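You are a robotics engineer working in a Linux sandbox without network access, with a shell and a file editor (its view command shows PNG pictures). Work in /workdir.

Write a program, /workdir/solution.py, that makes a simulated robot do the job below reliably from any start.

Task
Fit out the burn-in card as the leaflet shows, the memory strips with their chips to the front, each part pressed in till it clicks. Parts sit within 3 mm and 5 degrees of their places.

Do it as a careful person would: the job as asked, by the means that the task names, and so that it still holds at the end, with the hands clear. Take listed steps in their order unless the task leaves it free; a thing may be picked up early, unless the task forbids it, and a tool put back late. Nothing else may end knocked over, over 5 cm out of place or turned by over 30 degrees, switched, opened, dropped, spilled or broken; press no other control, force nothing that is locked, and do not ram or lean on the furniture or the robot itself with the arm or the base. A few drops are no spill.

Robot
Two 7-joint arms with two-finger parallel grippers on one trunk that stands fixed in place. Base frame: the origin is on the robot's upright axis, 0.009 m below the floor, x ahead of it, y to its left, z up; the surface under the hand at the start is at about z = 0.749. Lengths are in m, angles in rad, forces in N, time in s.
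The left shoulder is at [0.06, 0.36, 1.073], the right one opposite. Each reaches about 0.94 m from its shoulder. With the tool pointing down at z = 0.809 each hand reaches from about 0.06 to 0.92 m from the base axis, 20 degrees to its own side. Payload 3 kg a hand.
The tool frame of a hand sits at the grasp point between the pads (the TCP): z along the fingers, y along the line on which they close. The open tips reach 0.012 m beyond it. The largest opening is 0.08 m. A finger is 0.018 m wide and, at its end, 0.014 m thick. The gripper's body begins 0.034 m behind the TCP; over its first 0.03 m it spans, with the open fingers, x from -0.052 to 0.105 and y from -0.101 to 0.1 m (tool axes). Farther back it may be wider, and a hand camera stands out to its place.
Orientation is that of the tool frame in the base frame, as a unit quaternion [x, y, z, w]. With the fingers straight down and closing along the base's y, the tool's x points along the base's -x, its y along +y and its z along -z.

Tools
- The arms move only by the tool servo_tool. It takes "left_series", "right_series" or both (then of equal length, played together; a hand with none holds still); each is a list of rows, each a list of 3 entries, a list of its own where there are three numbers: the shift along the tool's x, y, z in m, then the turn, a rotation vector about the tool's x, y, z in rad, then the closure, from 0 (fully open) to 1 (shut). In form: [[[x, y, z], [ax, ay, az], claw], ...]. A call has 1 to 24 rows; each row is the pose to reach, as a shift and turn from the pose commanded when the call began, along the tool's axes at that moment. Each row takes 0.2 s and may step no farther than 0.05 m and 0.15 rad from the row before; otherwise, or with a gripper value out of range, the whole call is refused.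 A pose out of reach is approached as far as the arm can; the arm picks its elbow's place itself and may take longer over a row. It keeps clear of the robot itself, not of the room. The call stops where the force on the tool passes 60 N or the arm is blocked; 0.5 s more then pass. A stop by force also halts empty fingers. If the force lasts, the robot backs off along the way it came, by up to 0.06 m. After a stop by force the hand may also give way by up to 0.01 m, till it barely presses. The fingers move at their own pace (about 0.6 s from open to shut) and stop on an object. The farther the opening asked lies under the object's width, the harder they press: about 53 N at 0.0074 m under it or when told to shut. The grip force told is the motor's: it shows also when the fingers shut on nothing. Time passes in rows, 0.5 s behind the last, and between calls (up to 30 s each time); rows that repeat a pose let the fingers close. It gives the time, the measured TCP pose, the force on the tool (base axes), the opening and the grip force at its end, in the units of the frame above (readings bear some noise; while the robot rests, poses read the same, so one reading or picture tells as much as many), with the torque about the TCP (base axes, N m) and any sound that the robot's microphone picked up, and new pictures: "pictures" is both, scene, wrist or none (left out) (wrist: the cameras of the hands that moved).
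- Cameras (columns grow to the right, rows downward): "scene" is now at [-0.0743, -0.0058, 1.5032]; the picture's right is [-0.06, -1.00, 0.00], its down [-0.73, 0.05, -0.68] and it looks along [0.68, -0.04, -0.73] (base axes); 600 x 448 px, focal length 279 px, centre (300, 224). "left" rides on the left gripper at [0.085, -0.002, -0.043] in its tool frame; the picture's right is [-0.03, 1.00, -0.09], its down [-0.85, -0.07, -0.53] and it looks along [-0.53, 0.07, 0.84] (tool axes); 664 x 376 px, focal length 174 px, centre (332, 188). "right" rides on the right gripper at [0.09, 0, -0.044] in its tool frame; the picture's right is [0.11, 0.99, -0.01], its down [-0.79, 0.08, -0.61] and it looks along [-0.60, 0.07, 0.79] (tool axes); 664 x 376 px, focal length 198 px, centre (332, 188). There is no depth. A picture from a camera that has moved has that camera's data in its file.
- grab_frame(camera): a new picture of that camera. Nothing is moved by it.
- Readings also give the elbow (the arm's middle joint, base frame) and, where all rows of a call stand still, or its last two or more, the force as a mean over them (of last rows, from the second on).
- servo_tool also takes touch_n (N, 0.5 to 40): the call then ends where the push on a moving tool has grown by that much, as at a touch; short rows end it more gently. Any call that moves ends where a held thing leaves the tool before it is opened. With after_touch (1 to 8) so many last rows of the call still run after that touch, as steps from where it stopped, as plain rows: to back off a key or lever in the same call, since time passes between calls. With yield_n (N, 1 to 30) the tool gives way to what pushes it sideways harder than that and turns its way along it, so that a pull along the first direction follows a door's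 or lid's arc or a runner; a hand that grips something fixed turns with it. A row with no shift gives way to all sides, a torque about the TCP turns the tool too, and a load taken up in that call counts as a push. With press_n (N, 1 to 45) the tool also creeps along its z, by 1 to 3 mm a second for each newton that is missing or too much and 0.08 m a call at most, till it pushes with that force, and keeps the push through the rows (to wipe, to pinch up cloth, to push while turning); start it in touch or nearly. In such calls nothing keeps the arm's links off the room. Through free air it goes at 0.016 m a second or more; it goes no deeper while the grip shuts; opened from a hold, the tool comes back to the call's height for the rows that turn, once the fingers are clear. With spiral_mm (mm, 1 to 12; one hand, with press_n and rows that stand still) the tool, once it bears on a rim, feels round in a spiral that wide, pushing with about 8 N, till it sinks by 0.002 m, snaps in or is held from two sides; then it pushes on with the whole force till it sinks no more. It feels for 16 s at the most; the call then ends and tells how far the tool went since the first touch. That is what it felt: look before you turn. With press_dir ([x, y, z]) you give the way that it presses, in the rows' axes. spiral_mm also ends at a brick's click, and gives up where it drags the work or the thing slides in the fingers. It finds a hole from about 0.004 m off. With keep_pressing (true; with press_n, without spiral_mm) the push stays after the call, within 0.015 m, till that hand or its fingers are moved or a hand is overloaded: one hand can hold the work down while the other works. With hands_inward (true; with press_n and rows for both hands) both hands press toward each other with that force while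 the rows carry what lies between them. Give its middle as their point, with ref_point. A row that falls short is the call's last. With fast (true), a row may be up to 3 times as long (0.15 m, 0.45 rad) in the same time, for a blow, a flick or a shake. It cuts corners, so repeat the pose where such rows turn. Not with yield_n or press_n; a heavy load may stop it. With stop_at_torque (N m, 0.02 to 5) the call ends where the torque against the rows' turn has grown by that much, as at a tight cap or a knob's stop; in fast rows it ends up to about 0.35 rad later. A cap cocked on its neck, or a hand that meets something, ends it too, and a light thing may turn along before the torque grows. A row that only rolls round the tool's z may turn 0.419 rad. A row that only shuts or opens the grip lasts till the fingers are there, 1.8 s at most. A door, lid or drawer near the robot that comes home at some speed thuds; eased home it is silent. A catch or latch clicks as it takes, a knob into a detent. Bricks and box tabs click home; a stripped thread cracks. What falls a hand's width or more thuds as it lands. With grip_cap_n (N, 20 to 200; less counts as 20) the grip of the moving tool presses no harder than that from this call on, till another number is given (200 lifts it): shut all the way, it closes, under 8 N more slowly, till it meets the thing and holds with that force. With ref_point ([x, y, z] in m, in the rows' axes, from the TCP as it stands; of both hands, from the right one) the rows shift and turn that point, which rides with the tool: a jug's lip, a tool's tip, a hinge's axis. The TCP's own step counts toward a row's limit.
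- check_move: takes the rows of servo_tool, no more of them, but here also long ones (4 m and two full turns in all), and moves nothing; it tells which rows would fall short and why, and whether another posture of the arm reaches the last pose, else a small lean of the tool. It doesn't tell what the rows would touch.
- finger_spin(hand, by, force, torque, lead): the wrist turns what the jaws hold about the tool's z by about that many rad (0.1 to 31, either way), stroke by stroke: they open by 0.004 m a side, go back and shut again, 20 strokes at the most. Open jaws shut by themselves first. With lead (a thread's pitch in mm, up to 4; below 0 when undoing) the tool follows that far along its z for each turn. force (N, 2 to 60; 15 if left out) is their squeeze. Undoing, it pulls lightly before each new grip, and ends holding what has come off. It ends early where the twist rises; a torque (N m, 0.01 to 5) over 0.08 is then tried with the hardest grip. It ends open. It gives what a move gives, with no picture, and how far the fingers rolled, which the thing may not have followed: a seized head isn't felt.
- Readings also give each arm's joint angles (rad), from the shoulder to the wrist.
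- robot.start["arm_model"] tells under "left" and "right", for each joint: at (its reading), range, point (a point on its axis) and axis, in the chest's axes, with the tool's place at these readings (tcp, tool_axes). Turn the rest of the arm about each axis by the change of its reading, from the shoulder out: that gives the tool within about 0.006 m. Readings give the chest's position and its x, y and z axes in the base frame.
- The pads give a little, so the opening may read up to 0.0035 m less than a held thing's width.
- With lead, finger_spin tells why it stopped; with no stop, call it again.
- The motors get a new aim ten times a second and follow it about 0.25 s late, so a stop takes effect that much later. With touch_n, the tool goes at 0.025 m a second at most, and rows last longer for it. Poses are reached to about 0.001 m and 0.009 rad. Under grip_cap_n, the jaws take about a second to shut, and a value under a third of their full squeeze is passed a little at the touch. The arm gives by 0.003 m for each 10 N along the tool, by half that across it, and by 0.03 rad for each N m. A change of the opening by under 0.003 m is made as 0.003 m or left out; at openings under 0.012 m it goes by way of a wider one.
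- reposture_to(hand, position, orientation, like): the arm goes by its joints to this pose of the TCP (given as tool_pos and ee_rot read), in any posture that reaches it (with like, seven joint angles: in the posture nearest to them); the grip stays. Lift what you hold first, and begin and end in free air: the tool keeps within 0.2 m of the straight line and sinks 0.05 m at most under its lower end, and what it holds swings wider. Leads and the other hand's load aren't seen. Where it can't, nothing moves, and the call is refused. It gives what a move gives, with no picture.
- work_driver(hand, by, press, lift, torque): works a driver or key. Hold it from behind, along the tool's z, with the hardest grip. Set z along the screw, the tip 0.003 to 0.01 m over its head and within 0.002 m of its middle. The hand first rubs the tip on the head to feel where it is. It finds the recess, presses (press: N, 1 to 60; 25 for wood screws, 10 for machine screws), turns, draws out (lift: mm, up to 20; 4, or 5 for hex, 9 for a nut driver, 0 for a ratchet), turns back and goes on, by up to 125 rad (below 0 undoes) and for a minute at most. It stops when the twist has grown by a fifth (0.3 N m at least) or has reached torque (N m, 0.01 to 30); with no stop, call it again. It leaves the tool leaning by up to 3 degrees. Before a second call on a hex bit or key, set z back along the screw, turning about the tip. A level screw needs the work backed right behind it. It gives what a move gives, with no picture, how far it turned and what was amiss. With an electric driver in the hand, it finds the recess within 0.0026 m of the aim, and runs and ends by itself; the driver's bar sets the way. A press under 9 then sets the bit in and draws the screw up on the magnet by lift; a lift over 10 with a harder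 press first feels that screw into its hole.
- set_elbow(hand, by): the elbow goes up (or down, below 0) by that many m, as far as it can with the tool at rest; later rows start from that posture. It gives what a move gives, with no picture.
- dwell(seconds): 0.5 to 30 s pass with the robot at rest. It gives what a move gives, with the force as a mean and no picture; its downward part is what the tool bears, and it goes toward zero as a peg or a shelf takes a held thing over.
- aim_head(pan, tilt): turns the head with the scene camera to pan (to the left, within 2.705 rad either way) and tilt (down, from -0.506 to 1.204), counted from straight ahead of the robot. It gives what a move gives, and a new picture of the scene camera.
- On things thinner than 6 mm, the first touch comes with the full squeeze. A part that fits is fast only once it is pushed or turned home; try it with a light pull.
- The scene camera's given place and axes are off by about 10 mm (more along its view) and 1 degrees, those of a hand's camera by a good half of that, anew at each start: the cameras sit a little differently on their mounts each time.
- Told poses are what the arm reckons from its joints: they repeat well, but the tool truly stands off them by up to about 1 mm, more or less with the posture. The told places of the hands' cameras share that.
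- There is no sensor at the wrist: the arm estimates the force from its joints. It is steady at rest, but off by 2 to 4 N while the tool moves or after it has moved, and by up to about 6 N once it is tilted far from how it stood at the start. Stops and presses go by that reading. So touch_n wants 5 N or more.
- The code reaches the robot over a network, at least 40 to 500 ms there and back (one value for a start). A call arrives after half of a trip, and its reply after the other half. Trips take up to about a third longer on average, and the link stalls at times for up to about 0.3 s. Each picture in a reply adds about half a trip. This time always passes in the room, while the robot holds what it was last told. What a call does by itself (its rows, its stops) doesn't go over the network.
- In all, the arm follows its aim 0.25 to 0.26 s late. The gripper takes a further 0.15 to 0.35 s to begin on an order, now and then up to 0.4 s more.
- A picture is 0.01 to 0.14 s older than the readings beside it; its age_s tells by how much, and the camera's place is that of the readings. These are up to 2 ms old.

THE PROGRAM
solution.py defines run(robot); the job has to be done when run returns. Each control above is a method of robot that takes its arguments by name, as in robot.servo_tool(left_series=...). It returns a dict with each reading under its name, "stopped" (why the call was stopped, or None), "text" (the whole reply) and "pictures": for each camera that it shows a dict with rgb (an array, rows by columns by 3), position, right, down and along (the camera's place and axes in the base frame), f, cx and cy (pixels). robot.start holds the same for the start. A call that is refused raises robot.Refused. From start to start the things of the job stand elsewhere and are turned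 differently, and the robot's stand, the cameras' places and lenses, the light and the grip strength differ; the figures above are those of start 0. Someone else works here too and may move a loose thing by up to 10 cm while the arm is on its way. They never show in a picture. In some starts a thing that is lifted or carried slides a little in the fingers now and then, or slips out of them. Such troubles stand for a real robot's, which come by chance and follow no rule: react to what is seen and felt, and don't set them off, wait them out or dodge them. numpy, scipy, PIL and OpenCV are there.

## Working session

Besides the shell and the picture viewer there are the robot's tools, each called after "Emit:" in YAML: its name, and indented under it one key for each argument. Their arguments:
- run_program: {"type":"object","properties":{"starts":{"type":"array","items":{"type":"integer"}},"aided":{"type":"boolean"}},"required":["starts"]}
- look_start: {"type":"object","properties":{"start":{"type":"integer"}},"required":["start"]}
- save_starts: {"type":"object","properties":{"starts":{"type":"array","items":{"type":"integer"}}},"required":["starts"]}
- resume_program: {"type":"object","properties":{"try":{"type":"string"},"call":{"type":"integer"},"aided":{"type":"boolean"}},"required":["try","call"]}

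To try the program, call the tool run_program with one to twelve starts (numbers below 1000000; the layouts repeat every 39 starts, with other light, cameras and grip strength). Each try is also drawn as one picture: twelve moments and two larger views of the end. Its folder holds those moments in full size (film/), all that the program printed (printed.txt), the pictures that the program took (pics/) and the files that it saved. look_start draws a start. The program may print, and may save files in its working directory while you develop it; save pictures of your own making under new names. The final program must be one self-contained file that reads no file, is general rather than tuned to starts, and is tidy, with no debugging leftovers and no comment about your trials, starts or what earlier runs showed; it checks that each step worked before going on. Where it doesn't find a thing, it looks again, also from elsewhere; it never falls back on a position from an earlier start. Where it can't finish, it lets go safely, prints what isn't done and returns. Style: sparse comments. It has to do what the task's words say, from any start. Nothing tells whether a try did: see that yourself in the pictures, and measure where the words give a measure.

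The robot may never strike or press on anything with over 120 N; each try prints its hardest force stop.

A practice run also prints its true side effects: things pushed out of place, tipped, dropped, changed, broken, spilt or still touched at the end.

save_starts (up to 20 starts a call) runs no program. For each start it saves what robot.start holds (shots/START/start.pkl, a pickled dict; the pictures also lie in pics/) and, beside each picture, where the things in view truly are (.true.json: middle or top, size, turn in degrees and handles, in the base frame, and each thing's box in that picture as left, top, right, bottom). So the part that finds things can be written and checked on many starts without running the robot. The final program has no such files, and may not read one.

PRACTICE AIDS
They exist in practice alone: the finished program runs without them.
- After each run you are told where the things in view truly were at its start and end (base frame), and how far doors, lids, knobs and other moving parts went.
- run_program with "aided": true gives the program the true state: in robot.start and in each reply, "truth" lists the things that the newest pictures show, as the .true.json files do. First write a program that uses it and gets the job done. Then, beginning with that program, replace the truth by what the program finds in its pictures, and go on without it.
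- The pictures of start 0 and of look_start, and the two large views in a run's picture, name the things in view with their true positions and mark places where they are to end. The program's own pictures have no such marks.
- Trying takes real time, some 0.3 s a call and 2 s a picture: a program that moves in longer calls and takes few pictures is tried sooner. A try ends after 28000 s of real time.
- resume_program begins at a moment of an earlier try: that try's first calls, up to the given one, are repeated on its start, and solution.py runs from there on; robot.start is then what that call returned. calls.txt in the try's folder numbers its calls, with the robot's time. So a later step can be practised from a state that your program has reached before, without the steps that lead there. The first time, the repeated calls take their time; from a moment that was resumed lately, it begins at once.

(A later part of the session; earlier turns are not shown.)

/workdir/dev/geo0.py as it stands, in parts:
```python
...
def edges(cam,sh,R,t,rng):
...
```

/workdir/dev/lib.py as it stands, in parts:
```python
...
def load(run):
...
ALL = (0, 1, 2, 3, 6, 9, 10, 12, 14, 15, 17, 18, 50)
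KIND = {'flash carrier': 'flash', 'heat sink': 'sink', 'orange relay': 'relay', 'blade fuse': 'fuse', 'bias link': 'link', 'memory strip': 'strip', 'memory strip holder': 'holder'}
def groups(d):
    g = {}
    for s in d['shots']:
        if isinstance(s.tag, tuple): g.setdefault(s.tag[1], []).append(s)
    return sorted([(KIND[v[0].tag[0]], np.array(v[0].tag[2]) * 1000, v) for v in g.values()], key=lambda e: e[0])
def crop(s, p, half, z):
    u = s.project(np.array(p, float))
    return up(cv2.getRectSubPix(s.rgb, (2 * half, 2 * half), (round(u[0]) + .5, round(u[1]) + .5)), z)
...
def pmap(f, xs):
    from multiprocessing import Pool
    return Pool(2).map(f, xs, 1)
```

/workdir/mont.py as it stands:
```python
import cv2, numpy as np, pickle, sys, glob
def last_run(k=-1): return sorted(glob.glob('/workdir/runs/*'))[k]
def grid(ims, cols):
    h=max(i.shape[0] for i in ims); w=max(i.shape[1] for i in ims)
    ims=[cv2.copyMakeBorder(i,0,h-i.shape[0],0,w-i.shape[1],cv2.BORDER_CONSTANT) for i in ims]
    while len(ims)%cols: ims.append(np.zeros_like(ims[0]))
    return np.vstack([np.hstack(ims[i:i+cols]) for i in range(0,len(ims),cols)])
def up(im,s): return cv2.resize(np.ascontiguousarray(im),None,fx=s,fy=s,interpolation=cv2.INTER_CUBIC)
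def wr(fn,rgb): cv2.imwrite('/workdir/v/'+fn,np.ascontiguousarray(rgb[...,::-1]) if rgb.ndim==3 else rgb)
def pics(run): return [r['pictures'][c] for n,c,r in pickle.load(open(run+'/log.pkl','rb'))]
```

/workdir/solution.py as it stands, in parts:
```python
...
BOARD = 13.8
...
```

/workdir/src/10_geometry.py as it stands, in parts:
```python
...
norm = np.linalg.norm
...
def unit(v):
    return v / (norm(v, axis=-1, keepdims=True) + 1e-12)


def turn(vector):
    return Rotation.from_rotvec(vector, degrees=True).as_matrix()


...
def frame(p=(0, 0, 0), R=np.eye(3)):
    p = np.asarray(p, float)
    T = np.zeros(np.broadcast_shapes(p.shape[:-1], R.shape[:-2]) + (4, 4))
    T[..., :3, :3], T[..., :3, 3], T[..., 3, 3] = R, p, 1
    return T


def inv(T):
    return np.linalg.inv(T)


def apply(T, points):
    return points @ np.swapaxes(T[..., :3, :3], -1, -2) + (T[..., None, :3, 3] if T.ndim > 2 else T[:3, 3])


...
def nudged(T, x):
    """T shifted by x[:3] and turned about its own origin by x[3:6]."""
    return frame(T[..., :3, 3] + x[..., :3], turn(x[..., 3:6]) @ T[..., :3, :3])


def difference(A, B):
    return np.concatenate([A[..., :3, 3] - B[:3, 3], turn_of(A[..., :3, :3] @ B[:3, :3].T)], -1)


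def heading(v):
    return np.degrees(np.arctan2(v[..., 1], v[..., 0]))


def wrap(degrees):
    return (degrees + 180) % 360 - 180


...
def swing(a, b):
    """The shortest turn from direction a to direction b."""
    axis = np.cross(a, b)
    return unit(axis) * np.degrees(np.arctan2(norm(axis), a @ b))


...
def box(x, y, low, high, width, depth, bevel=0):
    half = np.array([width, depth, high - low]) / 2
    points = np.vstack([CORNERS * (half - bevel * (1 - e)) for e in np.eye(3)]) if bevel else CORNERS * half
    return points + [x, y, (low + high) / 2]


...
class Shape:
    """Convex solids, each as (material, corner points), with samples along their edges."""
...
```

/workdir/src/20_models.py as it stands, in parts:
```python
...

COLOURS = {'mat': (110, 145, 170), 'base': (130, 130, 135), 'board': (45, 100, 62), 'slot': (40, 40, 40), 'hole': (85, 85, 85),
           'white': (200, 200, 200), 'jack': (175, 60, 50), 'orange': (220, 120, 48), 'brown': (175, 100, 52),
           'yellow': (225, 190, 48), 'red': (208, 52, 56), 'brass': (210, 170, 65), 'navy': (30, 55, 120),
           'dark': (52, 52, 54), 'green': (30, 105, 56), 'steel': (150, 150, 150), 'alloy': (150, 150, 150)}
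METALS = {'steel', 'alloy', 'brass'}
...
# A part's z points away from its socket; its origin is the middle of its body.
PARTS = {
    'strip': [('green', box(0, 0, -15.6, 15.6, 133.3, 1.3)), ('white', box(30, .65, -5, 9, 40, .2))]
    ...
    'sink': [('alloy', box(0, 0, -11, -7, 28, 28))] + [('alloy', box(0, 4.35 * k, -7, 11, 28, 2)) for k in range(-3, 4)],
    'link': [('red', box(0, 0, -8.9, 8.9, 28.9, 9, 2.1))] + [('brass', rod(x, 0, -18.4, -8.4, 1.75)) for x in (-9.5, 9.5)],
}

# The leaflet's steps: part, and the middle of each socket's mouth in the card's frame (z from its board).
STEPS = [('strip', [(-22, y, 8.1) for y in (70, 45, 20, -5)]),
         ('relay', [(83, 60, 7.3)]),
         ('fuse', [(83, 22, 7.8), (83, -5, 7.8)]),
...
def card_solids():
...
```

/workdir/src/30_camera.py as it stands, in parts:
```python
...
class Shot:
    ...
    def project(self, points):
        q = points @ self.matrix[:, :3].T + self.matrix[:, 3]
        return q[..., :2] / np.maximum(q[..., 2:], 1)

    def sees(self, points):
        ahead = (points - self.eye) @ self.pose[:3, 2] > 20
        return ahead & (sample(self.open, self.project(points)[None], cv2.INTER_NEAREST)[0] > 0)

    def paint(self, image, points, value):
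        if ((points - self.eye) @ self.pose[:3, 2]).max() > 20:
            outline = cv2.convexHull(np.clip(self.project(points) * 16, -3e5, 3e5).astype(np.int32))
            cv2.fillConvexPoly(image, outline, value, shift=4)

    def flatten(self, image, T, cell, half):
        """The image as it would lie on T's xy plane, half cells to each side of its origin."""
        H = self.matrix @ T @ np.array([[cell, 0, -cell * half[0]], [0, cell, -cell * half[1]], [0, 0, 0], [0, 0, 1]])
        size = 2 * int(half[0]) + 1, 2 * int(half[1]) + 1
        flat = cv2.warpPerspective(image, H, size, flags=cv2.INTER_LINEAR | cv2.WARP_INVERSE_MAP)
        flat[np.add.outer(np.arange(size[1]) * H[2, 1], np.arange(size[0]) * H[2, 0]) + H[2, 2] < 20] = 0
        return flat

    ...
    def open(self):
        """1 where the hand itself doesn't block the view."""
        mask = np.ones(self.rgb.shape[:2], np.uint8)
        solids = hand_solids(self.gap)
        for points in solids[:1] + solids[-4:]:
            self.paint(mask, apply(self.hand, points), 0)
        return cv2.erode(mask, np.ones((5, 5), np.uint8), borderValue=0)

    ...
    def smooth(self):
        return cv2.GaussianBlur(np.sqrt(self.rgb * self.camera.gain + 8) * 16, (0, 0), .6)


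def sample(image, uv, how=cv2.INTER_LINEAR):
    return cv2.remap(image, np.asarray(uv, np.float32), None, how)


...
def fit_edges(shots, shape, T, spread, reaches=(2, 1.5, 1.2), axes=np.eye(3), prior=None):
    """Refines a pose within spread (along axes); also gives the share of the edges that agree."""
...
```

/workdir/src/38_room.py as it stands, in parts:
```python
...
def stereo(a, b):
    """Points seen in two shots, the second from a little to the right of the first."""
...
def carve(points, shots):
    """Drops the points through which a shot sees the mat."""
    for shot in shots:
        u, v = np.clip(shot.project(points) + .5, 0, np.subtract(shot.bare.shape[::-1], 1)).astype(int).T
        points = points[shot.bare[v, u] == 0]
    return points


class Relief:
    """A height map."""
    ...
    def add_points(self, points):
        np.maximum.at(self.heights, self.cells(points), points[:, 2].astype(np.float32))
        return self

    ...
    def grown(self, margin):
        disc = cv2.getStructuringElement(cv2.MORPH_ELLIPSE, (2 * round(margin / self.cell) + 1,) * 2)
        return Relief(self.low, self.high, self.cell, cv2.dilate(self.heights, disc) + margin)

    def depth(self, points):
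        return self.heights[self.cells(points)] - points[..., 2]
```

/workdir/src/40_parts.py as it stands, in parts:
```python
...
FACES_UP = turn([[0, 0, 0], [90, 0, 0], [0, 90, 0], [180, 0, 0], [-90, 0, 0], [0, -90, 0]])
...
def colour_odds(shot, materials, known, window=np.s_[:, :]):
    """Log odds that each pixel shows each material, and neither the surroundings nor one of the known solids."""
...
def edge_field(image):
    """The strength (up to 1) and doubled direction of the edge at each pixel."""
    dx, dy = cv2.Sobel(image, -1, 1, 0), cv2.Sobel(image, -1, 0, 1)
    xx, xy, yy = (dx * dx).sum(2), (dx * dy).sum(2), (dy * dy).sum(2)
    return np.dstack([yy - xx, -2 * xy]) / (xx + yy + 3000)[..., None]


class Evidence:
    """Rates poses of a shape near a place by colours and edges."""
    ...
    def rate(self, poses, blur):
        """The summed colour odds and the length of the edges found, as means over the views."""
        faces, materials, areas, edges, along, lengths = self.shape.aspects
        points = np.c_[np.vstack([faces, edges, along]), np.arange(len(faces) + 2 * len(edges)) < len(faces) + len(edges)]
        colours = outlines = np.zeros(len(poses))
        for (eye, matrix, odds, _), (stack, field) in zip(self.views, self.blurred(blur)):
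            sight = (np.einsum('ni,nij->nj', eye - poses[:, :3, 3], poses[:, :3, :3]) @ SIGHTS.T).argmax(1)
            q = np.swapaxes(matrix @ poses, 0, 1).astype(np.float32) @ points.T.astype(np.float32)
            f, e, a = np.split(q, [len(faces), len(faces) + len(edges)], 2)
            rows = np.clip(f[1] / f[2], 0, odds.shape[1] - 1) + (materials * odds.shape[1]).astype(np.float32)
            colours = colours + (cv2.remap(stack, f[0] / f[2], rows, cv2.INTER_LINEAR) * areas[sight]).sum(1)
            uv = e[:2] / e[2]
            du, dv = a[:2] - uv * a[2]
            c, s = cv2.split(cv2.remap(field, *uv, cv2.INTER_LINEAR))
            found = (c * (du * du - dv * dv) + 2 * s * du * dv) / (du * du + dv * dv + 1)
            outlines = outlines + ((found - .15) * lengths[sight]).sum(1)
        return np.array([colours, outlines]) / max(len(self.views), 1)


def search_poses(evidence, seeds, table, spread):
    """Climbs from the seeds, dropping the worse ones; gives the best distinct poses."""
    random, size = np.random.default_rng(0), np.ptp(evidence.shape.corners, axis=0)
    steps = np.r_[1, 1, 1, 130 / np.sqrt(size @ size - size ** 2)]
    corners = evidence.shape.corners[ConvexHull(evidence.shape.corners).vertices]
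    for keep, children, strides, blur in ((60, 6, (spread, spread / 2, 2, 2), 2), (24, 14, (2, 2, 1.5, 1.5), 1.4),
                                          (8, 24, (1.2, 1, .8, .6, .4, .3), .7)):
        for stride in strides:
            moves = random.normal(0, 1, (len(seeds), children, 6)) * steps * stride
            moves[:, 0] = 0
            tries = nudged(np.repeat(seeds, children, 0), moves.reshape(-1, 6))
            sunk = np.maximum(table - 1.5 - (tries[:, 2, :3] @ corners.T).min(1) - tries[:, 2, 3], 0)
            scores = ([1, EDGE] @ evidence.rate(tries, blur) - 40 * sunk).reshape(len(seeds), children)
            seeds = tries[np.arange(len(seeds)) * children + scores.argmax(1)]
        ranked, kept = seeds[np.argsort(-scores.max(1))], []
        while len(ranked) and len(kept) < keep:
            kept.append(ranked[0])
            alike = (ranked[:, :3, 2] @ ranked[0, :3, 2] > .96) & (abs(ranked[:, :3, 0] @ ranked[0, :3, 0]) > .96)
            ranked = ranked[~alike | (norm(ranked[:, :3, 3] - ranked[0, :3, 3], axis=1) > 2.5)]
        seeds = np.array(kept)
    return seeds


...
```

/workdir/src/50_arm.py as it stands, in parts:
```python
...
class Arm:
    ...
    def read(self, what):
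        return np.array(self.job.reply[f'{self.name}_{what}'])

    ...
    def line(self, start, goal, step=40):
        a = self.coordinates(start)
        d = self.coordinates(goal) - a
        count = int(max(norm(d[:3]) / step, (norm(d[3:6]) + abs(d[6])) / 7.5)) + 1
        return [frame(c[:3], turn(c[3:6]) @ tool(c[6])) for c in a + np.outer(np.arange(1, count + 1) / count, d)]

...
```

```bash
cd /workdir && python3 - <<'E'
p='src/20_models.py'; s=open(p).read()
s=s.replace("PARTS = {","MODELS = {")
s=s.replace("""for x in (-9.5, 9.5)],
}""","""for x in (-9.5, 9.5)],
    'holder': [('grey', box(0, 0, 0, 5, 198.3, 105.1)), ('grey', box(-79.4, 26.6, 5, 10, 19.4, 25.4))]
              + [('grey', box(x, 26.6, 5, 10, 25.3, 33.4)) for x in (20.6, 75.4)]
              + [('grey', box(x, -31, 5, 15, 10, 29.7)) for x in (-75, -25)]
              + [('grey', box(x, -31, 5, 12, 7.4, 21.5)) for x in (30, 75)],
}""")
s=s.replace("'alloy': (150, 150, 150)}","'alloy': (135, 150, 165),\n           'grey': (145, 148, 158)}").replace("'mat': (110, 145, 170)","'mat': (110, 138, 165)")
open(p,'w').write(s)
p='src/40_parts.py'; s=open(p).read()
a=s.index('def search_poses')
s=s[:a]+'''def search_poses(evidence, seeds, spread, table=0, axes=np.eye(3), free=1):
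    """Climbs from the seeds along the free axes, dropping the worse ones; gives the best distinct poses."""
    random, size = np.random.default_rng(0), np.ptp(evidence.shape.corners, axis=0)
    steps = np.r_[1, 1, 1, [160 / norm(size)] * 3] * free * np.kron(np.eye(2), axes)
    corners = evidence.shape.corners[ConvexHull(evidence.shape.corners).vertices]
    scores = np.concatenate([evidence.rate(seeds[k:k + 1000], 2) for k in range(0, len(seeds), 1000)])
    seeds = seeds[np.argsort(-scores)[:200]]
    for keep, children, strides, blur in ((60, 6, (spread, spread / 2, 2, 2), 2), (24, 14, (2, 2, 1.5, 1.5), 1.4),
                                          (5, 24, (1.2, 1, .8, .6, .4, .3), .7)):
        for stride in strides:
            moves = random.normal(0, stride, (len(seeds) * children, 7))
            moves[::children] = 0
            tries = nudged(np.repeat(seeds, children, 0), moves[:, :6] @ steps.T)
            tries = tries @ frame(R=turn(moves[:, 6:] * X * np.min(free) * 80 / norm(size[1:])))
            sunk = np.maximum(table - 1.5 - (tries[:, 2, :3] @ corners.T).min(1) - tries[:, 2, 3], 0)
            scores = (evidence.rate(tries, blur) - 40 * sunk).reshape(len(seeds), children)
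            seeds = tries[np.arange(len(seeds)) * children + scores.argmax(1)]
        ranked, kept = seeds[np.argsort(-scores.max(1))], []
        while len(ranked) and len(kept) < keep:
            kept.append(ranked[0])
            alike = (ranked[:, :3, 2] @ ranked[0, :3, 2] > .96) & (ranked[:, :3, 0] @ ranked[0, :3, 0] > .96)
            ranked = ranked[~alike | (norm(ranked[:, :3, 3] - ranked[0, :3, 3], axis=1) > 2.5)]
        seeds = np.array(kept)
    return seeds


def levelled(shape, T):
    """The pose turned so that the shape lies on its nearest broad side."""
    hull = ConvexHull(shape.corners)
    a, b, c = np.moveaxis(shape.corners[hull.simplices], 1, 0)
    normals = hull.equations[norm(np.cross(b - a, c - a), axis=1) > hull.area / 25, :3] @ T[:3, :3].T
    return nudged(T, np.r_[0, 0, 0, swing(normals[normals[:, 2].argmin()], -Z)])


def locate(shots, shape, place, table, known, faces=FACES_UP, besides=()):
    """The likeliest pose of the shape near the place, the share of its edges that agree, and its rating."""
    offsets, pitch = [(0, 0, 0)], 15
    if np.ptp(shape.corners) > 100:
        offsets, pitch = list(itertools.product((-18, 0, 18), range(-60, 61, 6), [0])), 6
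    rests = frame(np.outer(-(faces[:, 2] @ shape.corners.T).min(1), Z), faces)
    yaws = frame([*place[:2], table + 4], turn(np.outer(range(0, 360, pitch), Z)))
    seeds = (yaws[:, None, None] @ frame(offsets)[:, None] @ rests).reshape(-1, 4, 4)
    for T in besides:
        seeds = seeds[abs(apply(inv(T), seeds[:, :3, 3])[:, 1]) > 13]
    evidence = Evidence(shots[::2], shape, place, known)
    fits = [fit_edges(shots, shape, T, [2, 2, 2, 8, 8, 8]) for T in search_poses(evidence, seeds, 4, table)]
    ratings = evidence.rate(np.array([T for T, _ in fits]), .7)
    T, share = fits[np.argmax(ratings * [.5 + share for _, share in fits])]
    rest, rest_share = fit_edges(shots, shape, levelled(shape, T), [2, 2, 2, .01, .01, 8], (2, 2, 1.5, 1.2))
    if rest_share > share - .06 and norm(difference(rest, T)[3:]) < 15:
        T, share = rest, rest_share
    return T, share, ratings.max()


def likely_places(shots, kind, middle, reach, known):
    """Places within reach where the kind's colour, or the heat sink's fins, stand out; the best first."""
    material, cell = MODELS[kind][0][0], 2.5
    size = {'holder': 35, 'strip': 25, 'fuse': 4}.get(kind, 7) / cell
    levels, half = (5, 14, 22, 30), [int(reach / cell)] * 2
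    sums = np.zeros((len(levels), 2 * half[0] + 1, 2 * half[0] + 1, 2), np.float32)
    for shot in shots:
        v, u = np.indices(shot.open.shape)
        steepness = np.maximum(-np.dstack([u, v, shot.open]) @ inv(shot.matrix[:, :3])[2], 0)
        weight = np.minimum(220 * steepness / (shot.eye[2] - middle[2]), 1.2) ** 3 * shot.open
        for _, points in known:
            shot.paint(weight, points, 0)
        look = shot.smooth()[..., 1] if kind == 'sink' else np.maximum(colour_odds(shot, [material], ())[0], -.5)
        for total, level in zip(sums, levels):
            flat = shot.flatten(np.dstack([look, weight]).astype(np.float32), frame(middle + level * Z), cell / 2, np.multiply(half, 2))
            if kind == 'sink':
                flat[..., 0] = norm(cv2.GaussianBlur(edge_field(flat[..., [0, 0, 0]]), (0, 0), 4), axis=2) ** 2
            flat[..., 0] *= flat[..., 1]
            total += cv2.pyrDown(flat)
    means = sums[..., 0] / (sums[..., 1] + .3)
    scores = np.max([cv2.GaussianBlur(mean, (0, 0), size) - cv2.GaussianBlur(mean, (0, 0), 2.5 * size) for mean in means], 0)
    v, u = np.nonzero((scores == ndimage.maximum_filter(scores, 9)) & (scores > .02))
    return (middle + np.c_[u - half[0], v - half[1], 0 * u + 5] * cell)[np.argsort(-scores[v, u])]
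'''
s=s.replace('''"""The summed colour odds and the length of the edges found, as means over the views."""''','''"""Sums the colour odds over the faces and the agreement along the edges, as a mean over the views."""''')
s=s.replace("return np.array([colours, outlines]) / max(len(self.views), 1)","return (colours + 8 * outlines) / max(len(self.views), 1)")
open(p,'w').write(s)
E
cd dev && sed -i "s/'memory strip holder': 'holder'/'memory strip holder': 'rack', 'plug holder': 'holder'/" lib.py && cat > lp.py <<'E'
from lib import *
def one(st):
    d=load(st); S=[s for s in d['shots'] if s.tag in('high','survey')]
    known=[(m,apply(d['card'],p*d['scale'])) for m,p in card_solids()]
    t0=time.time()
    P=np.vstack([stereo(a,b) for a,b in zip(S[::2],S[1::2])]); P=carve(P[P[:,2]>d['table']+2],S)
    R=Relief((250,-750),(1200,750),1.5,d['table']).add_points(P); W=R.grown(6)
    out=f'{st:2d} {len(P)} {time.time()-t0:.0f}s '
    for kind in MODELS:
        t0=time.time()
        pl=likely_places(S[::2],kind,np.array([650,-50,d['table']]),480,known)
        pl=pl[(W.depth(pl)<45)&(pl[:,0]<950)]
        tr=[np.array(t['centre'])*1000 for t in d['things'] if KIND.get(t['name'])==kind.replace('strip','rack')]
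        out+=f'| {kind} '
        for p in tr:
            e=norm((pl-p)[:,:2],axis=1); k=np.argmax(e<max(25,e.min()+.1)); out+=f'{k}({e[k]:.0f}) '
    return out+f'{time.time()-t0:.1f}s'
print('\n'.join(pmap(one,ALL)))
E
python3 lp.py
```

```text
 0 559921 4s | strip 0(34) | relay 0(4) | fuse 0(2) 1(3) | flash 3(0) 2(3) | sink 0(1) | link 1(5) 0(5) | holder 0(14) 1.0s
 1 652831 4s | strip 0(22) | relay 0(7) | fuse 0(3) 1(4) | flash 1(2) 0(1) | sink 0(2) | link 0(6) 1(4) | holder 0(35) 1.1s
 2 577463 4s | strip 0(29) | relay 0(3) | fuse 0(3) 0(24) | flash 3(2) 1(3) | sink 14(2) | link 0(3) 3(4) | holder 0(18) 1.0s
 3 642088 4s | strip 0(17) | relay 0(3) | fuse 1(3) 0(2) | flash 3(2) 2(4) | sink 0(4) | link 5(10) 0(10) | holder 0(37) 1.0s
 6 583527 4s | strip 0(30) | relay 0(6) | fuse 3(4) 7(7) | flash 2(2) 4(4) | sink 0(0) | link 0(6) 1(4) | holder 0(21) 1.1s
 9 662815 4s | strip 0(15) | relay 0(3) | fuse 1(2) 0(4) | flash 0(2) 1(3) | sink 18(10) | link 1(4) 0(5) | holder 0(54) 1.1s
10 596867 4s | strip 0(32) | relay 3(7) | fuse 1(8) 0(3) | flash 3(2) 0(8) | sink 0(2) | link 1(3) 0(5) | holder 0(28) 1.0s
12 676580 4s | strip 0(16) | relay 0(4) | fuse 1(5) 0(2) | flash 2(4) 3(3) | sink 0(2) | link 1(5) 0(5) | holder 0(41) 1.1s
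14 568718 4s | strip 0(30) | relay 4(7) | fuse 0(5) 1(6) | flash 2(3) 1(3) | sink 0(2) | link 0(6) 1(5) | holder 0(33) 1.1s
15 620061 4s | strip 0(5) | relay 0(4) | fuse 0(3) 1(4) | flash 1(1) 3(3) | sink 8(4) | link 1(4) 0(5) | holder 0(47) 1.0s
17 585270 4s | strip 0(29) | relay 2(4) | fuse 0(5) 1(3) | flash 1(3) 0(1) | sink 4(4) | link 0(5) 1(6) | holder 0(28) 1.2s
18 475150 4s | strip 0(27) | relay 0(4) | fuse 0(2) 1(3) | flash 1(4) 4(2) | sink 0(1) | link 0(5) 1(7) | holder 0(28) 1.0s
50 588899 4s | strip 0(32) | relay 0(3) | fuse 4(7) 1(6) | flash 1(4) 3(7) 14(9) | sink 0(1) | link 1(9) 0(8) | holder 0(51) 1.1s
```

```bash
cd /workdir/dev && cat > t.py <<'E'
from lib import *
ims=[]
for st,kind in ((2,'sink'),(9,'sink'),(15,'sink'),(6,'fuse'),(3,'link'),(14,'relay'),(50,'flash')):
    d=load(st); S=[s for s in d['shots'] if s.tag in('high','survey')]
    known=[(m,apply(d['card'],p*d['scale'])) for m,p in card_solids()]
    P=np.vstack([stereo(a,b) for a,b in zip(S[::2],S[1::2])]); P=carve(P[P[:,2]>d['table']+2],S)
    R=Relief((250,-750),(1200,750),1.5,d['table']).add_points(P); W=R.grown(6)
    pl=likely_places(S[::2],kind,np.array([650,-50,d['table']]),480,known)
    pl=pl[(W.depth(pl)<45)&(pl[:,0]<950)]
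    tr=[np.array(t['centre'])*1000 for t in d['things'] if KIND.get(t['name'])==kind]
    for p in list(pl[:9])+tr[-1:]:
        s=min([s for s in S if s.sees(p[None])[0]] or S,key=lambda s:norm(s.eye-p))
        c=crop(s,p+8*Z,25,3); cv2.putText(c,str(apply(inv(d['card']),p)[:2].astype(int)),(2,12),0,.45,(255,0,0)); ims.append(c)
wr('a.png',grid(ims,10))
E
python3 t.py
```

```text
(no output)
```

View /workdir/v/a.png

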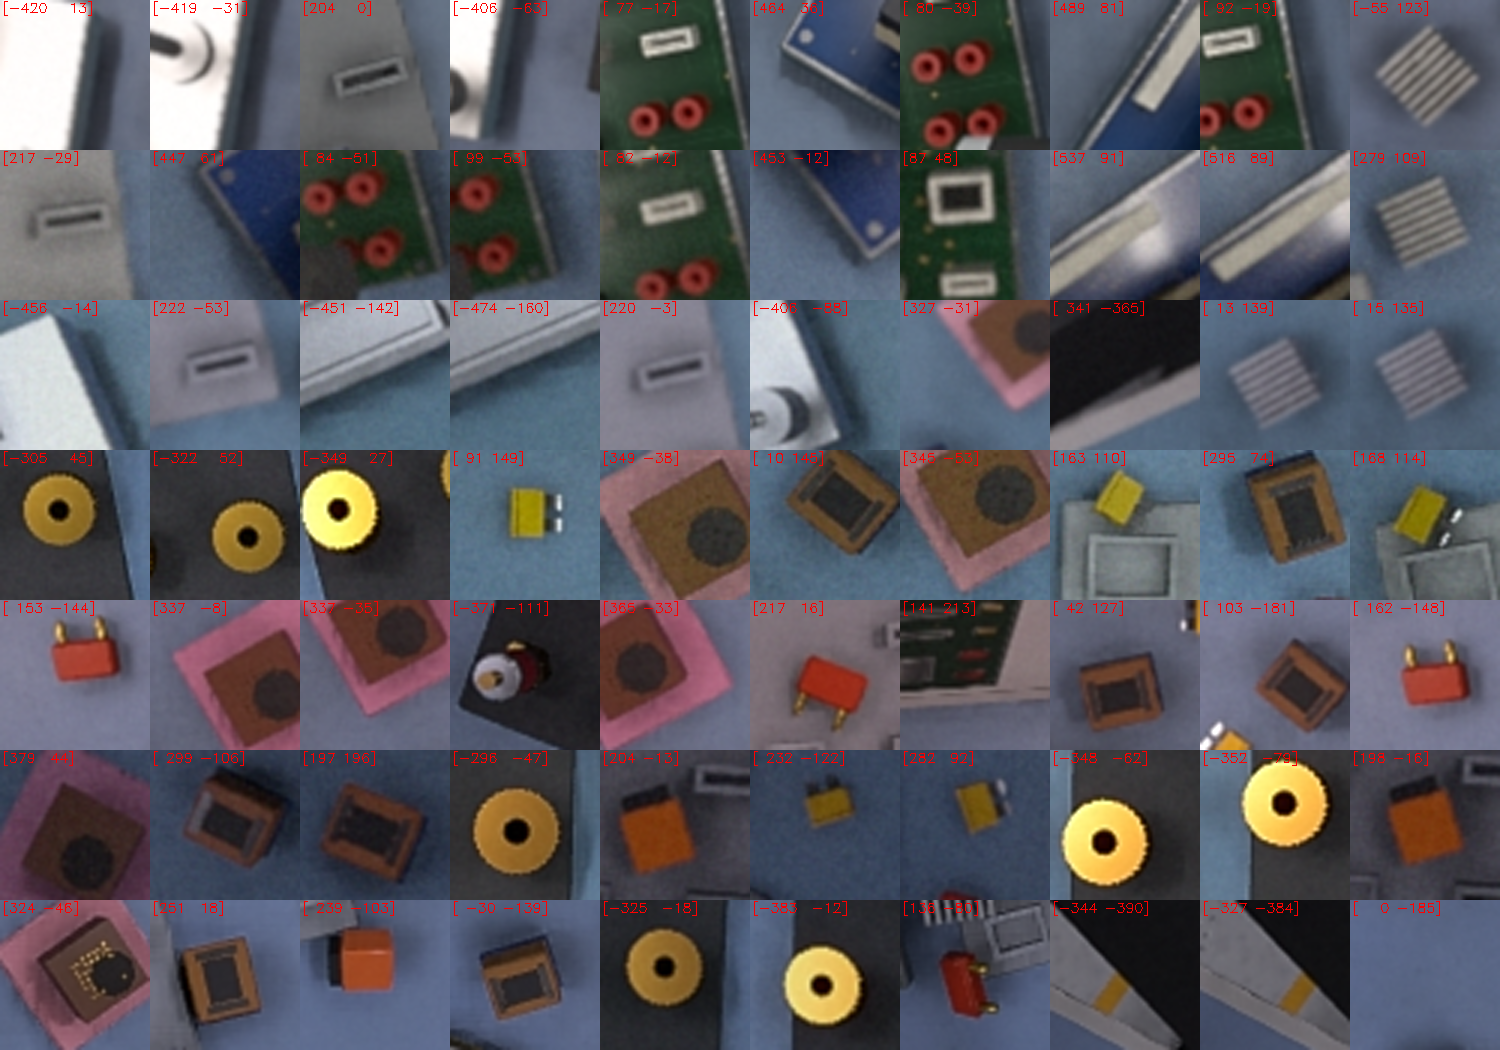

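```bash
cd /workdir && python3 - <<'E'
p='src/40_parts.py'; s=open(p).read()
a=s.index('def likely_places')
s=s[:a]+'''def stripes(grey):
    fine = 12 * (cv2.GaussianBlur(grey, (0, 0), .5) - cv2.GaussianBlur(grey, (0, 0), .9))
    order = norm(cv2.GaussianBlur(edge_field(fine[..., None]), (0, 0), 1.5), axis=2)
    return 5 * cv2.morphologyEx(order, cv2.MORPH_OPEN, np.ones((12, 12))) ** 2


def likely_places(shots, kind, middle, reach, known):
    """Places within reach where the kind's colour, or the heat sink's fins, stand out; the best first."""
    material, cell = MODELS[kind][0][0], 2.5
    size = {'holder': 55, 'strip': 40, 'fuse': 4}.get(kind, 7) / cell
    levels, half = (5, 14, 22, 30), int(reach / cell)
    sums = np.zeros((len(levels), 2 * half + 1, 2 * half + 1, 2), np.float32)
    for shot in shots:
        v, u = np.indices(shot.open.shape)
        steepness = np.maximum(-np.dstack([u, v, shot.open]) @ inv(shot.matrix[:, :3])[2], 0)
        weight = np.minimum(220 * steepness / (shot.eye[2] - middle[2]), 1.2) ** 4 * shot.open
        look = shot.smooth()[..., 1] if kind == 'sink' else np.maximum(colour_odds(shot, [material], known)[0], -.5)
        image = np.dstack([look, weight]).astype(np.float32)
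        for _, points in known:
            shot.paint(image, points, 0)
        for total, level in zip(sums, levels):
            value, weight = cv2.split(shot.flatten(image, frame(middle + level * Z), cell / 2, [2 * half] * 2))
            total += cv2.pyrDown(np.dstack([(stripes(value) if kind == 'sink' else value) * weight, weight]))
    means = sums[..., 0] / (sums[..., 1] + .3)
    scores = np.max([cv2.GaussianBlur(mean, (0, 0), size) - cv2.GaussianBlur(mean, (0, 0), 2.5 * size) for mean in means], 0)
    v, u = np.nonzero((scores == ndimage.maximum_filter(scores, 17)) & (scores > .03) & (means.max(0) > -.3))
    offsets = np.c_[u - half, v - half, 0 * u + 5] * cell
    return middle + offsets[np.argsort(-scores[v, u] / (1 + (norm(offsets, axis=1) / (.7 * reach)) ** 4))]
'''
open(p,'w').write(s)
E
cd dev && sed -i "s/np.array(\[650,-50,d\['table'\]\])/apply(d['card'],np.array([70,0,-BOARD]))/" lp.py && python3 lp.py
cat > ps.py <<'E'
from lib import *
def one(st):
    d=load(st); out=[]
    known=[(m,apply(d['card'],p*d['scale'])) for m,p in card_solids()]
    shapes={k:Shape(v,d['scale'],3 if k=='holder' else 1.2) for k,v in MODELS.items()}
    def tell(kind,T,share,rate,t0,n):
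        sh=shapes[kind]; c=apply(T,(sh.corners.min(0)+sh.corners.max(0))/2)
        tr=min([t for t in d['things'] if KIND.get(t['name'])==kind],key=lambda t:norm(np.array(t['centre'])*1000-c)); p=np.array(tr['centre'])*1000
        m=180 if kind in('strip','holder') else 90
        out.append((kind,st,f"{st:2d} {kind:5s} d {(c-p).round(1)} tilt {np.degrees(np.arccos(T[2,2])):.0f}/{tr['tilt']} yaw {(heading(T[:3,0])-tr['yaw']-90*(kind=='holder')+m)%(2*m)-m:.1f} share {share:.2f} rate {rate:.0f} t {time.time()-t0:.1f}",T,n))
    for kind,p,S in groups(d):
        if kind=='rack':
            F=[]
            for k in range(5):
                t0=time.time(); T,share,rate=locate(S,shapes['strip'],p+[8,-8,0],d['table'],known,FACES_UP[:1],F); F.append(T); tell('strip',T,share,rate,t0,S[0].tag[1])
        else:
            t0=time.time(); tell(kind,*locate(S[:6],shapes[kind],p+[4,-3,0],d['table'],known),t0,S[0].tag[1])
    S=[s for s in d['shots'] if s.tag in('high','survey')]
    p=likely_places(S[::2],'holder',apply(d['card'],np.array([70,0,-BOARD])),480,known)[0]
    near=sorted([s for s in S if s.sees(p[None])[0]],key=lambda s:norm(s.eye-p))[:8]
    t0=time.time(); tell('holder',*locate(near,shapes['holder'],p,d['table'],known,FACES_UP[:1]),t0,-1)
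    return out
if __name__=='__main__':
    res=sum(pmap(one,ALL),[]); res.sort(key=lambda r:r[:2]); pickle.dump(res,open('fits.pkl','wb'))
    for r in res: print(r[2])
E
python3 ps.py > /tmp/o.txt; grep -E "holder|sink" /tmp/o.txt; grep strip /tmp/o.txt | head -35
```

```text
 0 holder d [-0.1  0.1  0.4] tilt 0/0 yaw 0.2 share 0.61 rate 4521 t 1.2
 1 holder d [0.1 0.5 0.6] tilt 0/0 yaw 0.3 share 0.61 rate 7203 t 1.2
 2 holder d [-0.   0.7  0.7] tilt 0/0 yaw 0.4 share 0.56 rate 4974 t 1.1
 3 holder d [ 0.4  0.7 -0.8] tilt 0/0 yaw 0.1 share 0.56 rate 5877 t 1.1
 6 holder d [-1.5  0.9 -3.5] tilt 0/0 yaw -0.4 share 0.44 rate 2782 t 1.1
 9 holder d [0.2 1.5 0.4] tilt 0/0 yaw 0.6 share 0.43 rate -700 t 1.3
10 holder d [-0.4  0.8 -0.1] tilt 0/0 yaw -0.3 share 0.48 rate 6105 t 1.3
12 holder d [-0.2  0.9 -0.2] tilt 0/0 yaw 0.6 share 0.67 rate 9006 t 1.1
14 holder d [-0.1  1.5  0.3] tilt 0/0 yaw -0.1 share 0.61 rate 7472 t 1.1
15 holder d [-1.8  0.3 -5.1] tilt 0/0 yaw -0.5 share 0.34 rate -899 t 1.1
17 holder d [0.2 1.1 0.2] tilt 0/0 yaw 0.2 share 0.56 rate 4359 t 1.3
18 holder d [-0.2  0.3  1.7] tilt 0/0 yaw 0.0 share 0.56 rate 3689 t 1.4
50 holder d [-1.   1.2 -0.4] tilt 0/0 yaw -0.1 share 0.62 rate 2920 t 1.2
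 0 sink  d [-0.4 -0.1  0.7] tilt 0/0 yaw 0.5 share 0.78 rate 2881 t 1.1
 1 sink  d [ 0.2 -0.  -0.1] tilt 0/0 yaw 0.0 share 0.79 rate 2536 t 1.2
 2 sink  d [ 0.2 -0.5  0.5] tilt 0/0 yaw -0.5 share 0.80 rate 1609 t 1.1
 3 sink  d [ 0.4  1.  -0.3] tilt 0/0 yaw -0.3 share 0.80 rate 2345 t 1.1
 6 sink  d [ 0.2 -0.7  0. ] tilt 0/0 yaw 0.2 share 0.74 rate 2500 t 1.1
 9 sink  d [0.3 0.2 1.4] tilt 0/0 yaw 0.7 share 0.73 rate 1221 t 1.1
10 sink  d [ 0.5 -1.3  0.2] tilt 0/0 yaw -0.3 share 0.65 rate 2429 t 1.0
12 sink  d [ 0.4  1.  -1.3] tilt 5/0 yaw -0.9 share 0.57 rate 2586 t 1.1
14 sink  d [ 1.  -1.  -2.5] tilt 0/0 yaw 0.3 share 0.65 rate 2188 t 1.0
15 sink  d [-0.4  0.8 -0.3] tilt 0/0 yaw -0.5 share 0.69 rate 1388 t 1.1
17 sink  d [0.6 0.2 0.3] tilt 0/0 yaw -0.0 share 0.79 rate 2121 t 1.0
18 sink  d [ 0.1 -0.5  0.9] tilt 0/0 yaw -0.2 share 0.81 rate 2279 t 1.1
50 sink  d [-0.7  0.6 -0.2] tilt 0/0 yaw 0.4 share 0.80 rate 2472 t 1.1
 0 strip d [ 0.3  0.2 -1.6] tilt 1/0 yaw 0.3 share 0.45 rate -126 t 1.5
 0 strip d [ 0.5  0.  -2.4] tilt 3/0 yaw -0.2 share 0.49 rate 159 t 0.9
 0 strip d [ 0.5  0.  -2.4] tilt 3/0 yaw -0.2 share 0.49 rate 159 t 0.9
 0 strip d [ 0.5  0.  -2.4] tilt 3/0 yaw -0.2 share 0.49 rate 159 t 1.0
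 0 strip d [ 0.5  0.  -2.4] tilt 3/0 yaw -0.2 share 0.49 rate 159 t 1.0
 1 strip d [-0.5  0.4  0.7] tilt 1/2 yaw 0.7 share 0.40 rate 671 t 1.5
 1 strip d [-0.2 -1.1  1. ] tilt 9/2 yaw 1.0 share 0.41 rate 395 t 0.9
 1 strip d [-0.1 -0.3  1.1] tilt 4/0 yaw -0.1 share 0.49 rate 326 t 0.9
 1 strip d [-0.6 -0.2  0.6] tilt 1/0 yaw 0.7 share 0.47 rate 30 t 0.9
 1 strip d [9.2 4.8 0.7] tilt 1/2 yaw 1.0 share 0.33 rate 40 t 0.9
 2 strip d [-0.9 -2.6 -3.7] tilt 1/3 yaw 0.4 share 0.40 rate 1296 t 1.4
 2 strip d [-3.4  5.3 -1.6] tilt 24/3 yaw 2.0 share 0.20 rate 1313 t 0.9
 2 strip d [-2.5 -1.2 -1.5] tilt 1/3 yaw 0.4 share 0.28 rate 1143 t 0.8
 2 strip d [-3.3  5.2 -1.5] tilt 23/3 yaw 1.8 share 0.20 rate 1308 t 0.9
 2 strip d [-3.3  5.2 -1.5] tilt 23/3 yaw 1.8 share 0.20 rate 1308 t 0.9
 3 strip d [ 0.3 -0.8  0.6] tilt 4/1 yaw -0.1 share 0.33 rate 1594 t 1.5
 3 strip d [-0.  -0.9 -0.3] tilt 4/1 yaw 0.2 share 0.34 rate 1527 t 0.8
 3 strip d [-0.  -0.9 -0.3] tilt 4/1 yaw 0.2 share 0.34 rate 1527 t 1.1
 3 strip d [-0.  -0.9 -0.3] tilt 4/1 yaw 0.2 share 0.34 rate 1527 t 0.9
 3 strip d [-0.  -0.9 -0.3] tilt 4/1 yaw 0.2 share 0.34 rate 1527 t 0.8
 6 strip d [0.3 0.5 0.2] tilt 3/3 yaw 1.1 share 0.41 rate 880 t 2.0
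 6 strip d [-0.3  0.3  0.7] tilt 1/3 yaw 0.1 share 0.53 rate 636 t 1.0
 6 strip d [-0.1  1.9 -1.8] tilt 8/3 yaw 0.2 share 0.40 rate 643 t 0.9
 6 strip d [-0.4 -0.7  1.5] tilt 5/3 yaw 0.2 share 0.44 rate 514 t 0.9
 6 strip d [ 0.5 -0.2  1.7] tilt 4/3 yaw 0.6 share 0.53 rate 669 t 0.9
 9 strip d [ -7.8  -5.6 -15.2] tilt 42/2 yaw 0.2 share 0.34 rate 855 t 1.6
 9 strip d [ 1.2 -2.3 -9.4] tilt 3/1 yaw 0.4 share 0.31 rate 586 t 1.0
 9 strip d [ 0.3 -1.6 -2.3] tilt 10/2 yaw 0.8 share 0.36 rate 294 t 0.9
 9 strip d [-0.4 -2.4 -2.9] tilt 9/2 yaw 0.9 share 0.37 rate 338 t 0.9
 9 strip d [-0.1 -2.5 -0.8] tilt 6/2 yaw 0.5 share 0.34 rate 400 t 0.8
10 strip d [ 1.4 -0.3  1.3] tilt 2/3 yaw 0.3 share 0.46 rate 1630 t 1.5
10 strip d [ 1.4 -1.2 -1.1] tilt 8/3 yaw -0.5 share 0.39 rate 1708 t 1.1
10 strip d [ 1.6 -0.5  0.7] tilt 0/3 yaw -0.2 share 0.50 rate 1682 t 1.0
10 strip d [ 1.6 -0.5  0.7] tilt 0/3 yaw -0.2 share 0.50 rate 1682 t 0.9
10 strip d [ 1.6 -0.5  0.7] tilt 0/3 yaw -0.2 share 0.50 rate 1682 t 0.9multiprocessing.pool.RemoteTraceback: 
"""
Traceback (most recent call last):
  File "/workdir/dev/lp.py", line 11, in one
    pl=likely_places(S[::2],kind,apply(d['card'],np.array([70,0,-BOARD])),480,known)
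  File "/workdir/src/40_parts.py", line 167, in likely_places
    total += cv2.pyrDown(np.dstack([(stripes(value) if kind == 'sink' else value) * weight, weight]))
                                     ~~~~~~~^^^^^^^
  File "/workdir/src/40_parts.py", line 147, in stripes
    order = norm(cv2.GaussianBlur(edge_field(fine[..., None]), (0, 0), 1.5), axis=2)
                                  ~~~~~~~~~~^^^^^^^^^^^^^^^^^
  File "/workdir/src/40_parts.py", line 46, in edge_field
    xx, xy, yy = (dx * dx).sum(2), (dx * dy).sum(2), (dy * dy).sum(2)
                 ~~~~~~~~~~~~~^^^
numpy.exceptions.AxisError: axis 2 is out of bounds for array of dimension 2
"""

The above exception was the direct cause of the following exception:

Traceback (most recent call last):
  File "/workdir/dev/lp.py", line 18, in <module>
    print('\n'.join(pmap(one,ALL)))
                    ~~~~^^^^^^^^^
  File "/workdir/dev/lib.py", line 52, in pmap
    return Pool(2).map(f, xs, 1)
           ~~~~~~~~~~~^^^^^^^^^^
numpy.exceptions.AxisError: axis 2 is out of bounds for array of dimension 2
```

```bash
cd /workdir && python3 - <<'E'
p='src/40_parts.py'; s=open(p).read()
s=s.replace("dx, dy = cv2.Sobel(image, -1, 1, 0), cv2.Sobel(image, -1, 0, 1)","dx, dy = np.atleast_3d(cv2.Sobel(image, -1, 1, 0), cv2.Sobel(image, -1, 0, 1))")
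s=s.replace(", faces=FACES_UP, besides=()):",", faces=FACES_UP):").replace("""    for T in besides:
        seeds = seeds[abs(apply(inv(T), seeds[:, :3, 3])[:, 1]) > 13]
""","")
s+='''

def greenness(shot):
    r, g, b = cv2.split(shot.smooth())
    return np.clip((g - np.maximum(r, b)) / 8, 0, 1)


def standing_strips(shots, place, table, scale):
    """The poses of the upright strips near the place, found by their bright top edges."""
    greens, lines, strips = [greenness(shot) for shot in shots], [], []
    ridges = [green * np.minimum(.3 + cv2.morphologyEx(shot.smooth()[..., 1], cv2.MORPH_TOPHAT, np.ones((5, 5))) / 25, 1)
              for shot, green in zip(shots, greens)]
    for level in range(29, 46, 2):
        middle = np.r_[place[:2], table + level]
        total, count = cv2.split(sum(shot.flatten(np.dstack([ridge * shot.open, shot.open]), frame(middle), 1, (140, 140))
                                     for shot, ridge in zip(shots, ridges)))
        mean = total / np.maximum(count, .6 * len(shots))
        for yaw in np.arange(0, 180, .75):
            rows = cv2.warpAffine(mean, cv2.getRotationMatrix2D((140, 140), yaw, 1), mean.shape)
            rows = cv2.blur(rows, (2 * int(67 * scale) + 1, 1), borderType=cv2.BORDER_CONSTANT)
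            lines += [(rows[v].max(), frame(middle, turn(Z * yaw)) @ frame([rows[v].argmax() - 140, v - 140, -15.6 * scale]))
                      for v in np.flatnonzero(rows.max(1) > .4)]
    chips = np.array([(x, 0, z) for x in np.arange(-3.5, 4) * 15.3 for z in (2, 5)]) * scale
    for score, T in sorted(lines, key=lambda line: -line[0]):
        if all(abs((T - other)[:3, 3] @ other[:3, 1]) > 12 for other, *_ in strips):
            sides = [(unit(shot.eye - T[:3, 3]) @ T[:3, 1], sample(green, shot.project(apply(T, chips))[None]).mean())
                     for shot, green in zip(shots, greens)]
            vote = sum(side ** 3 * (green - .4) for side, green in sides)
            strips.append((T @ frame(R=turn(Z * 180 * (vote < 0))), score, vote))
    return strips
'''
open(p,'w').write(s)
E
cd dev && python3 lp.py
cat > t.py <<'E'
from lib import *
def one(st):
    d=load(st); out=f'{st} '
    for kind,p,S in groups(d):
        if kind!='rack': continue
        t0=time.time()
        for T,sc,vote in standing_strips(S[:6],p+[15,-15,0],d['table'],d['scale'])[:5]:
            c=T[:3,3]
            tr=min([t for t in d['things'] if KIND.get(t['name'])=='strip'],key=lambda t:norm(np.array(t['centre'])*1000-c)); q=np.array(tr['centre'])*1000
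            out+=f"| {sc:.2f} {apply(inv(T),q).round().astype(int)} {wrap(heading(T[:3,0])-tr['yaw']):.0f} v{abs(vote):.2f} "
    return out+f'{time.time()-t0:.1f}'
print('\n'.join(pmap(one,ALL)))
E
python3 t.py
```

```text
 0 559921 4s | strip 1(16) | relay 0(4) | fuse 1(3) 0(2) | flash 3(1) 0(2) | sink 0(5) | link 1(4) 0(5) | holder 0(8) 1.2s
 1 652831 4s | strip 1(8) | relay 0(8) | fuse 0(4) 1(3) | flash 0(1) 1(2) | sink 0(3) | link 0(6) 1(5) | holder 0(2) 1.2s
 2 577463 4s | strip 0(11) | relay 0(3) | fuse 0(3) 0(25) | flash 2(2) 1(3) | sink 0(3) | link 0(5) 1(4) | holder 0(8) 1.1s
 3 642088 4s | strip 0(1) | relay 0(4) | fuse 1(3) 0(2) | flash 1(2) 0(4) | sink 0(2) | link 2(12) 0(10) | holder 0(17) 1.2s
 6 583527 4s | strip 0(11) | relay 0(3) | fuse 0(5) 2(6) | flash 1(4) 2(3) | sink 0(2) | link 1(6) 0(3) | holder 0(7) 1.2s
 9 662815 4s | strip 0(13) | relay 0(4) | fuse 0(1) 1(3) | flash 0(2) 2(4) | sink 0(1) | link 1(5) 0(4) | holder 0(28) 1.1s
10 596867 4s | strip 1(8) | relay 1(6) | fuse 1(4) 0(5) | flash 0(1) 2(8) | sink 0(5) | link 1(4) 0(5) | holder 0(4) 1.2s
12 676580 4s | strip 1(19) | relay 0(4) | fuse 0(5) 1(2) | flash 1(2) 2(4) | sink 0(2) | link 0(6) 1(6) | holder 0(10) 1.1s
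14 568718 4s | strip 1(11) | relay 2(8) | fuse 1(4) 0(5) | flash 0(3) 1(2) | sink 0(1) | link 1(6) 0(6) | holder 0(3) 1.1s
15 620061 4s | strip 0(4) | relay 0(4) | fuse 0(2) 1(5) | flash 2(1) 1(2) | sink 0(3) | link 1(5) 0(4) | holder 0(22) 1.2s
17 585270 4s | strip 0(11) | relay 2(4) | fuse 1(3) 0(3) | flash 1(3) 0(2) | sink 0(5) | link 1(6) 0(6) | holder 0(3) 1.0s
18 475150 4s | strip 1(14) | relay 0(4) | fuse 1(3) 0(2) | flash 1(4) 3(3) | sink 0(3) | link 1(5) 0(6) | holder 0(12) 1.1s
50 588899 4s | strip 0(16) | relay 0(2) | fuse 3(7) 0(4) | flash 0(3) 3(6) 8(7) | sink 0(3) | link 1(7) 0(7) | holder 0(27) 1.2s
0 | 0.81 [-1  1  2] 0 v0.20 | 0.80 [0 1 2] 0 v0.19 | 0.61 [0 1 2] 0 v0.25 | 0.54 [-1  1  2] 1 v0.21 1.1
1 | 0.80 [0 0 1] 0 v0.21 | 0.79 [ 0 -1  1] 0 v0.23 | 0.64 [0 0 1] 0 v0.20 | 0.48 [-1 -1  1] 1 v0.24 1.1
2 | 0.83 [-1 -1  1] 0 v0.13 | 0.82 [-2 -1  1] 1 v0.12 | 0.60 [-1 -1  1] 1 v0.14 | 0.53 [-1 -3  3] 0 v0.19 1.1
3 | 0.84 [1 0 1] -0 v0.18 | 0.82 [ 0 -1  1] -0 v0.16 | 0.64 [1 0 1] 0 v0.22 | 0.52 [ 0 -2  3] 0 v0.22 1.1
6 | 0.80 [ 0  0 -1] -0 v0.22 | 0.79 [1 0 1] 0 v0.23 | 0.69 [1 0 1] 0 v0.24 | 0.54 [0 0 3] 0 v0.26 1.1
9 | 0.82 [ 0 -1  1] 0 v0.15 | 0.82 [0 0 1] 0 v0.19 | 0.71 [-1  0  1] 0 v0.26 | 0.48 [0 0 3] 0 v0.21 1.1
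10 | 0.86 [ 2 -1  1] -0 v0.26 | 0.83 [ 2 -1  1] 0 v0.12 | 0.70 [ 1 -2  5] -0 v0.05 | 0.53 [ 1 -2  3] 0 v0.39 1.1
12 | 0.82 [ 0 -1  0] -0 v0.17 | 0.82 [ 0 -1  0] -0 v0.20 | 0.59 [ 1 -1  0] -0 v0.25 | 0.54 [ 1 -2  4] -0 v0.25 1.0
14 | 0.81 [1 0 0] -1 v0.20 | 0.80 [0 0 0] -1 v0.20 | 0.57 [0 0 2] -1 v0.23 | 0.54 [0 0 2] -1 v0.21 1.0
15 | 0.81 [-1  0  0] -0 v0.15 | 0.80 [-1  0  2] -0 v0.13 | 0.59 [0 0 2] 0 v0.17 | 0.52 [ 1 -2  4] 0 v0.20 1.0
17 | 0.86 [ 0 -1  0] 0 v0.13 | 0.84 [0 0 0] 0 v0.25 | 0.76 [-1  0  2] 0 v0.04 1.0
18 | 0.85 [-2 -1  1] 0 v0.14 | 0.85 [-1 -1  1] 0 v0.24 | 0.78 [ 2 -1  1] 1 v0.06 | 0.41 [-1 -1  3] 0 v0.33 1.1
50 | 0.86 [0 0 0] 0 v0.18 | 0.84 [0 0 0] 0 v0.19 | 0.57 [0 1 2] 0 v0.20 | 0.50 [0 0 0] -0 v0.22 1.0
```

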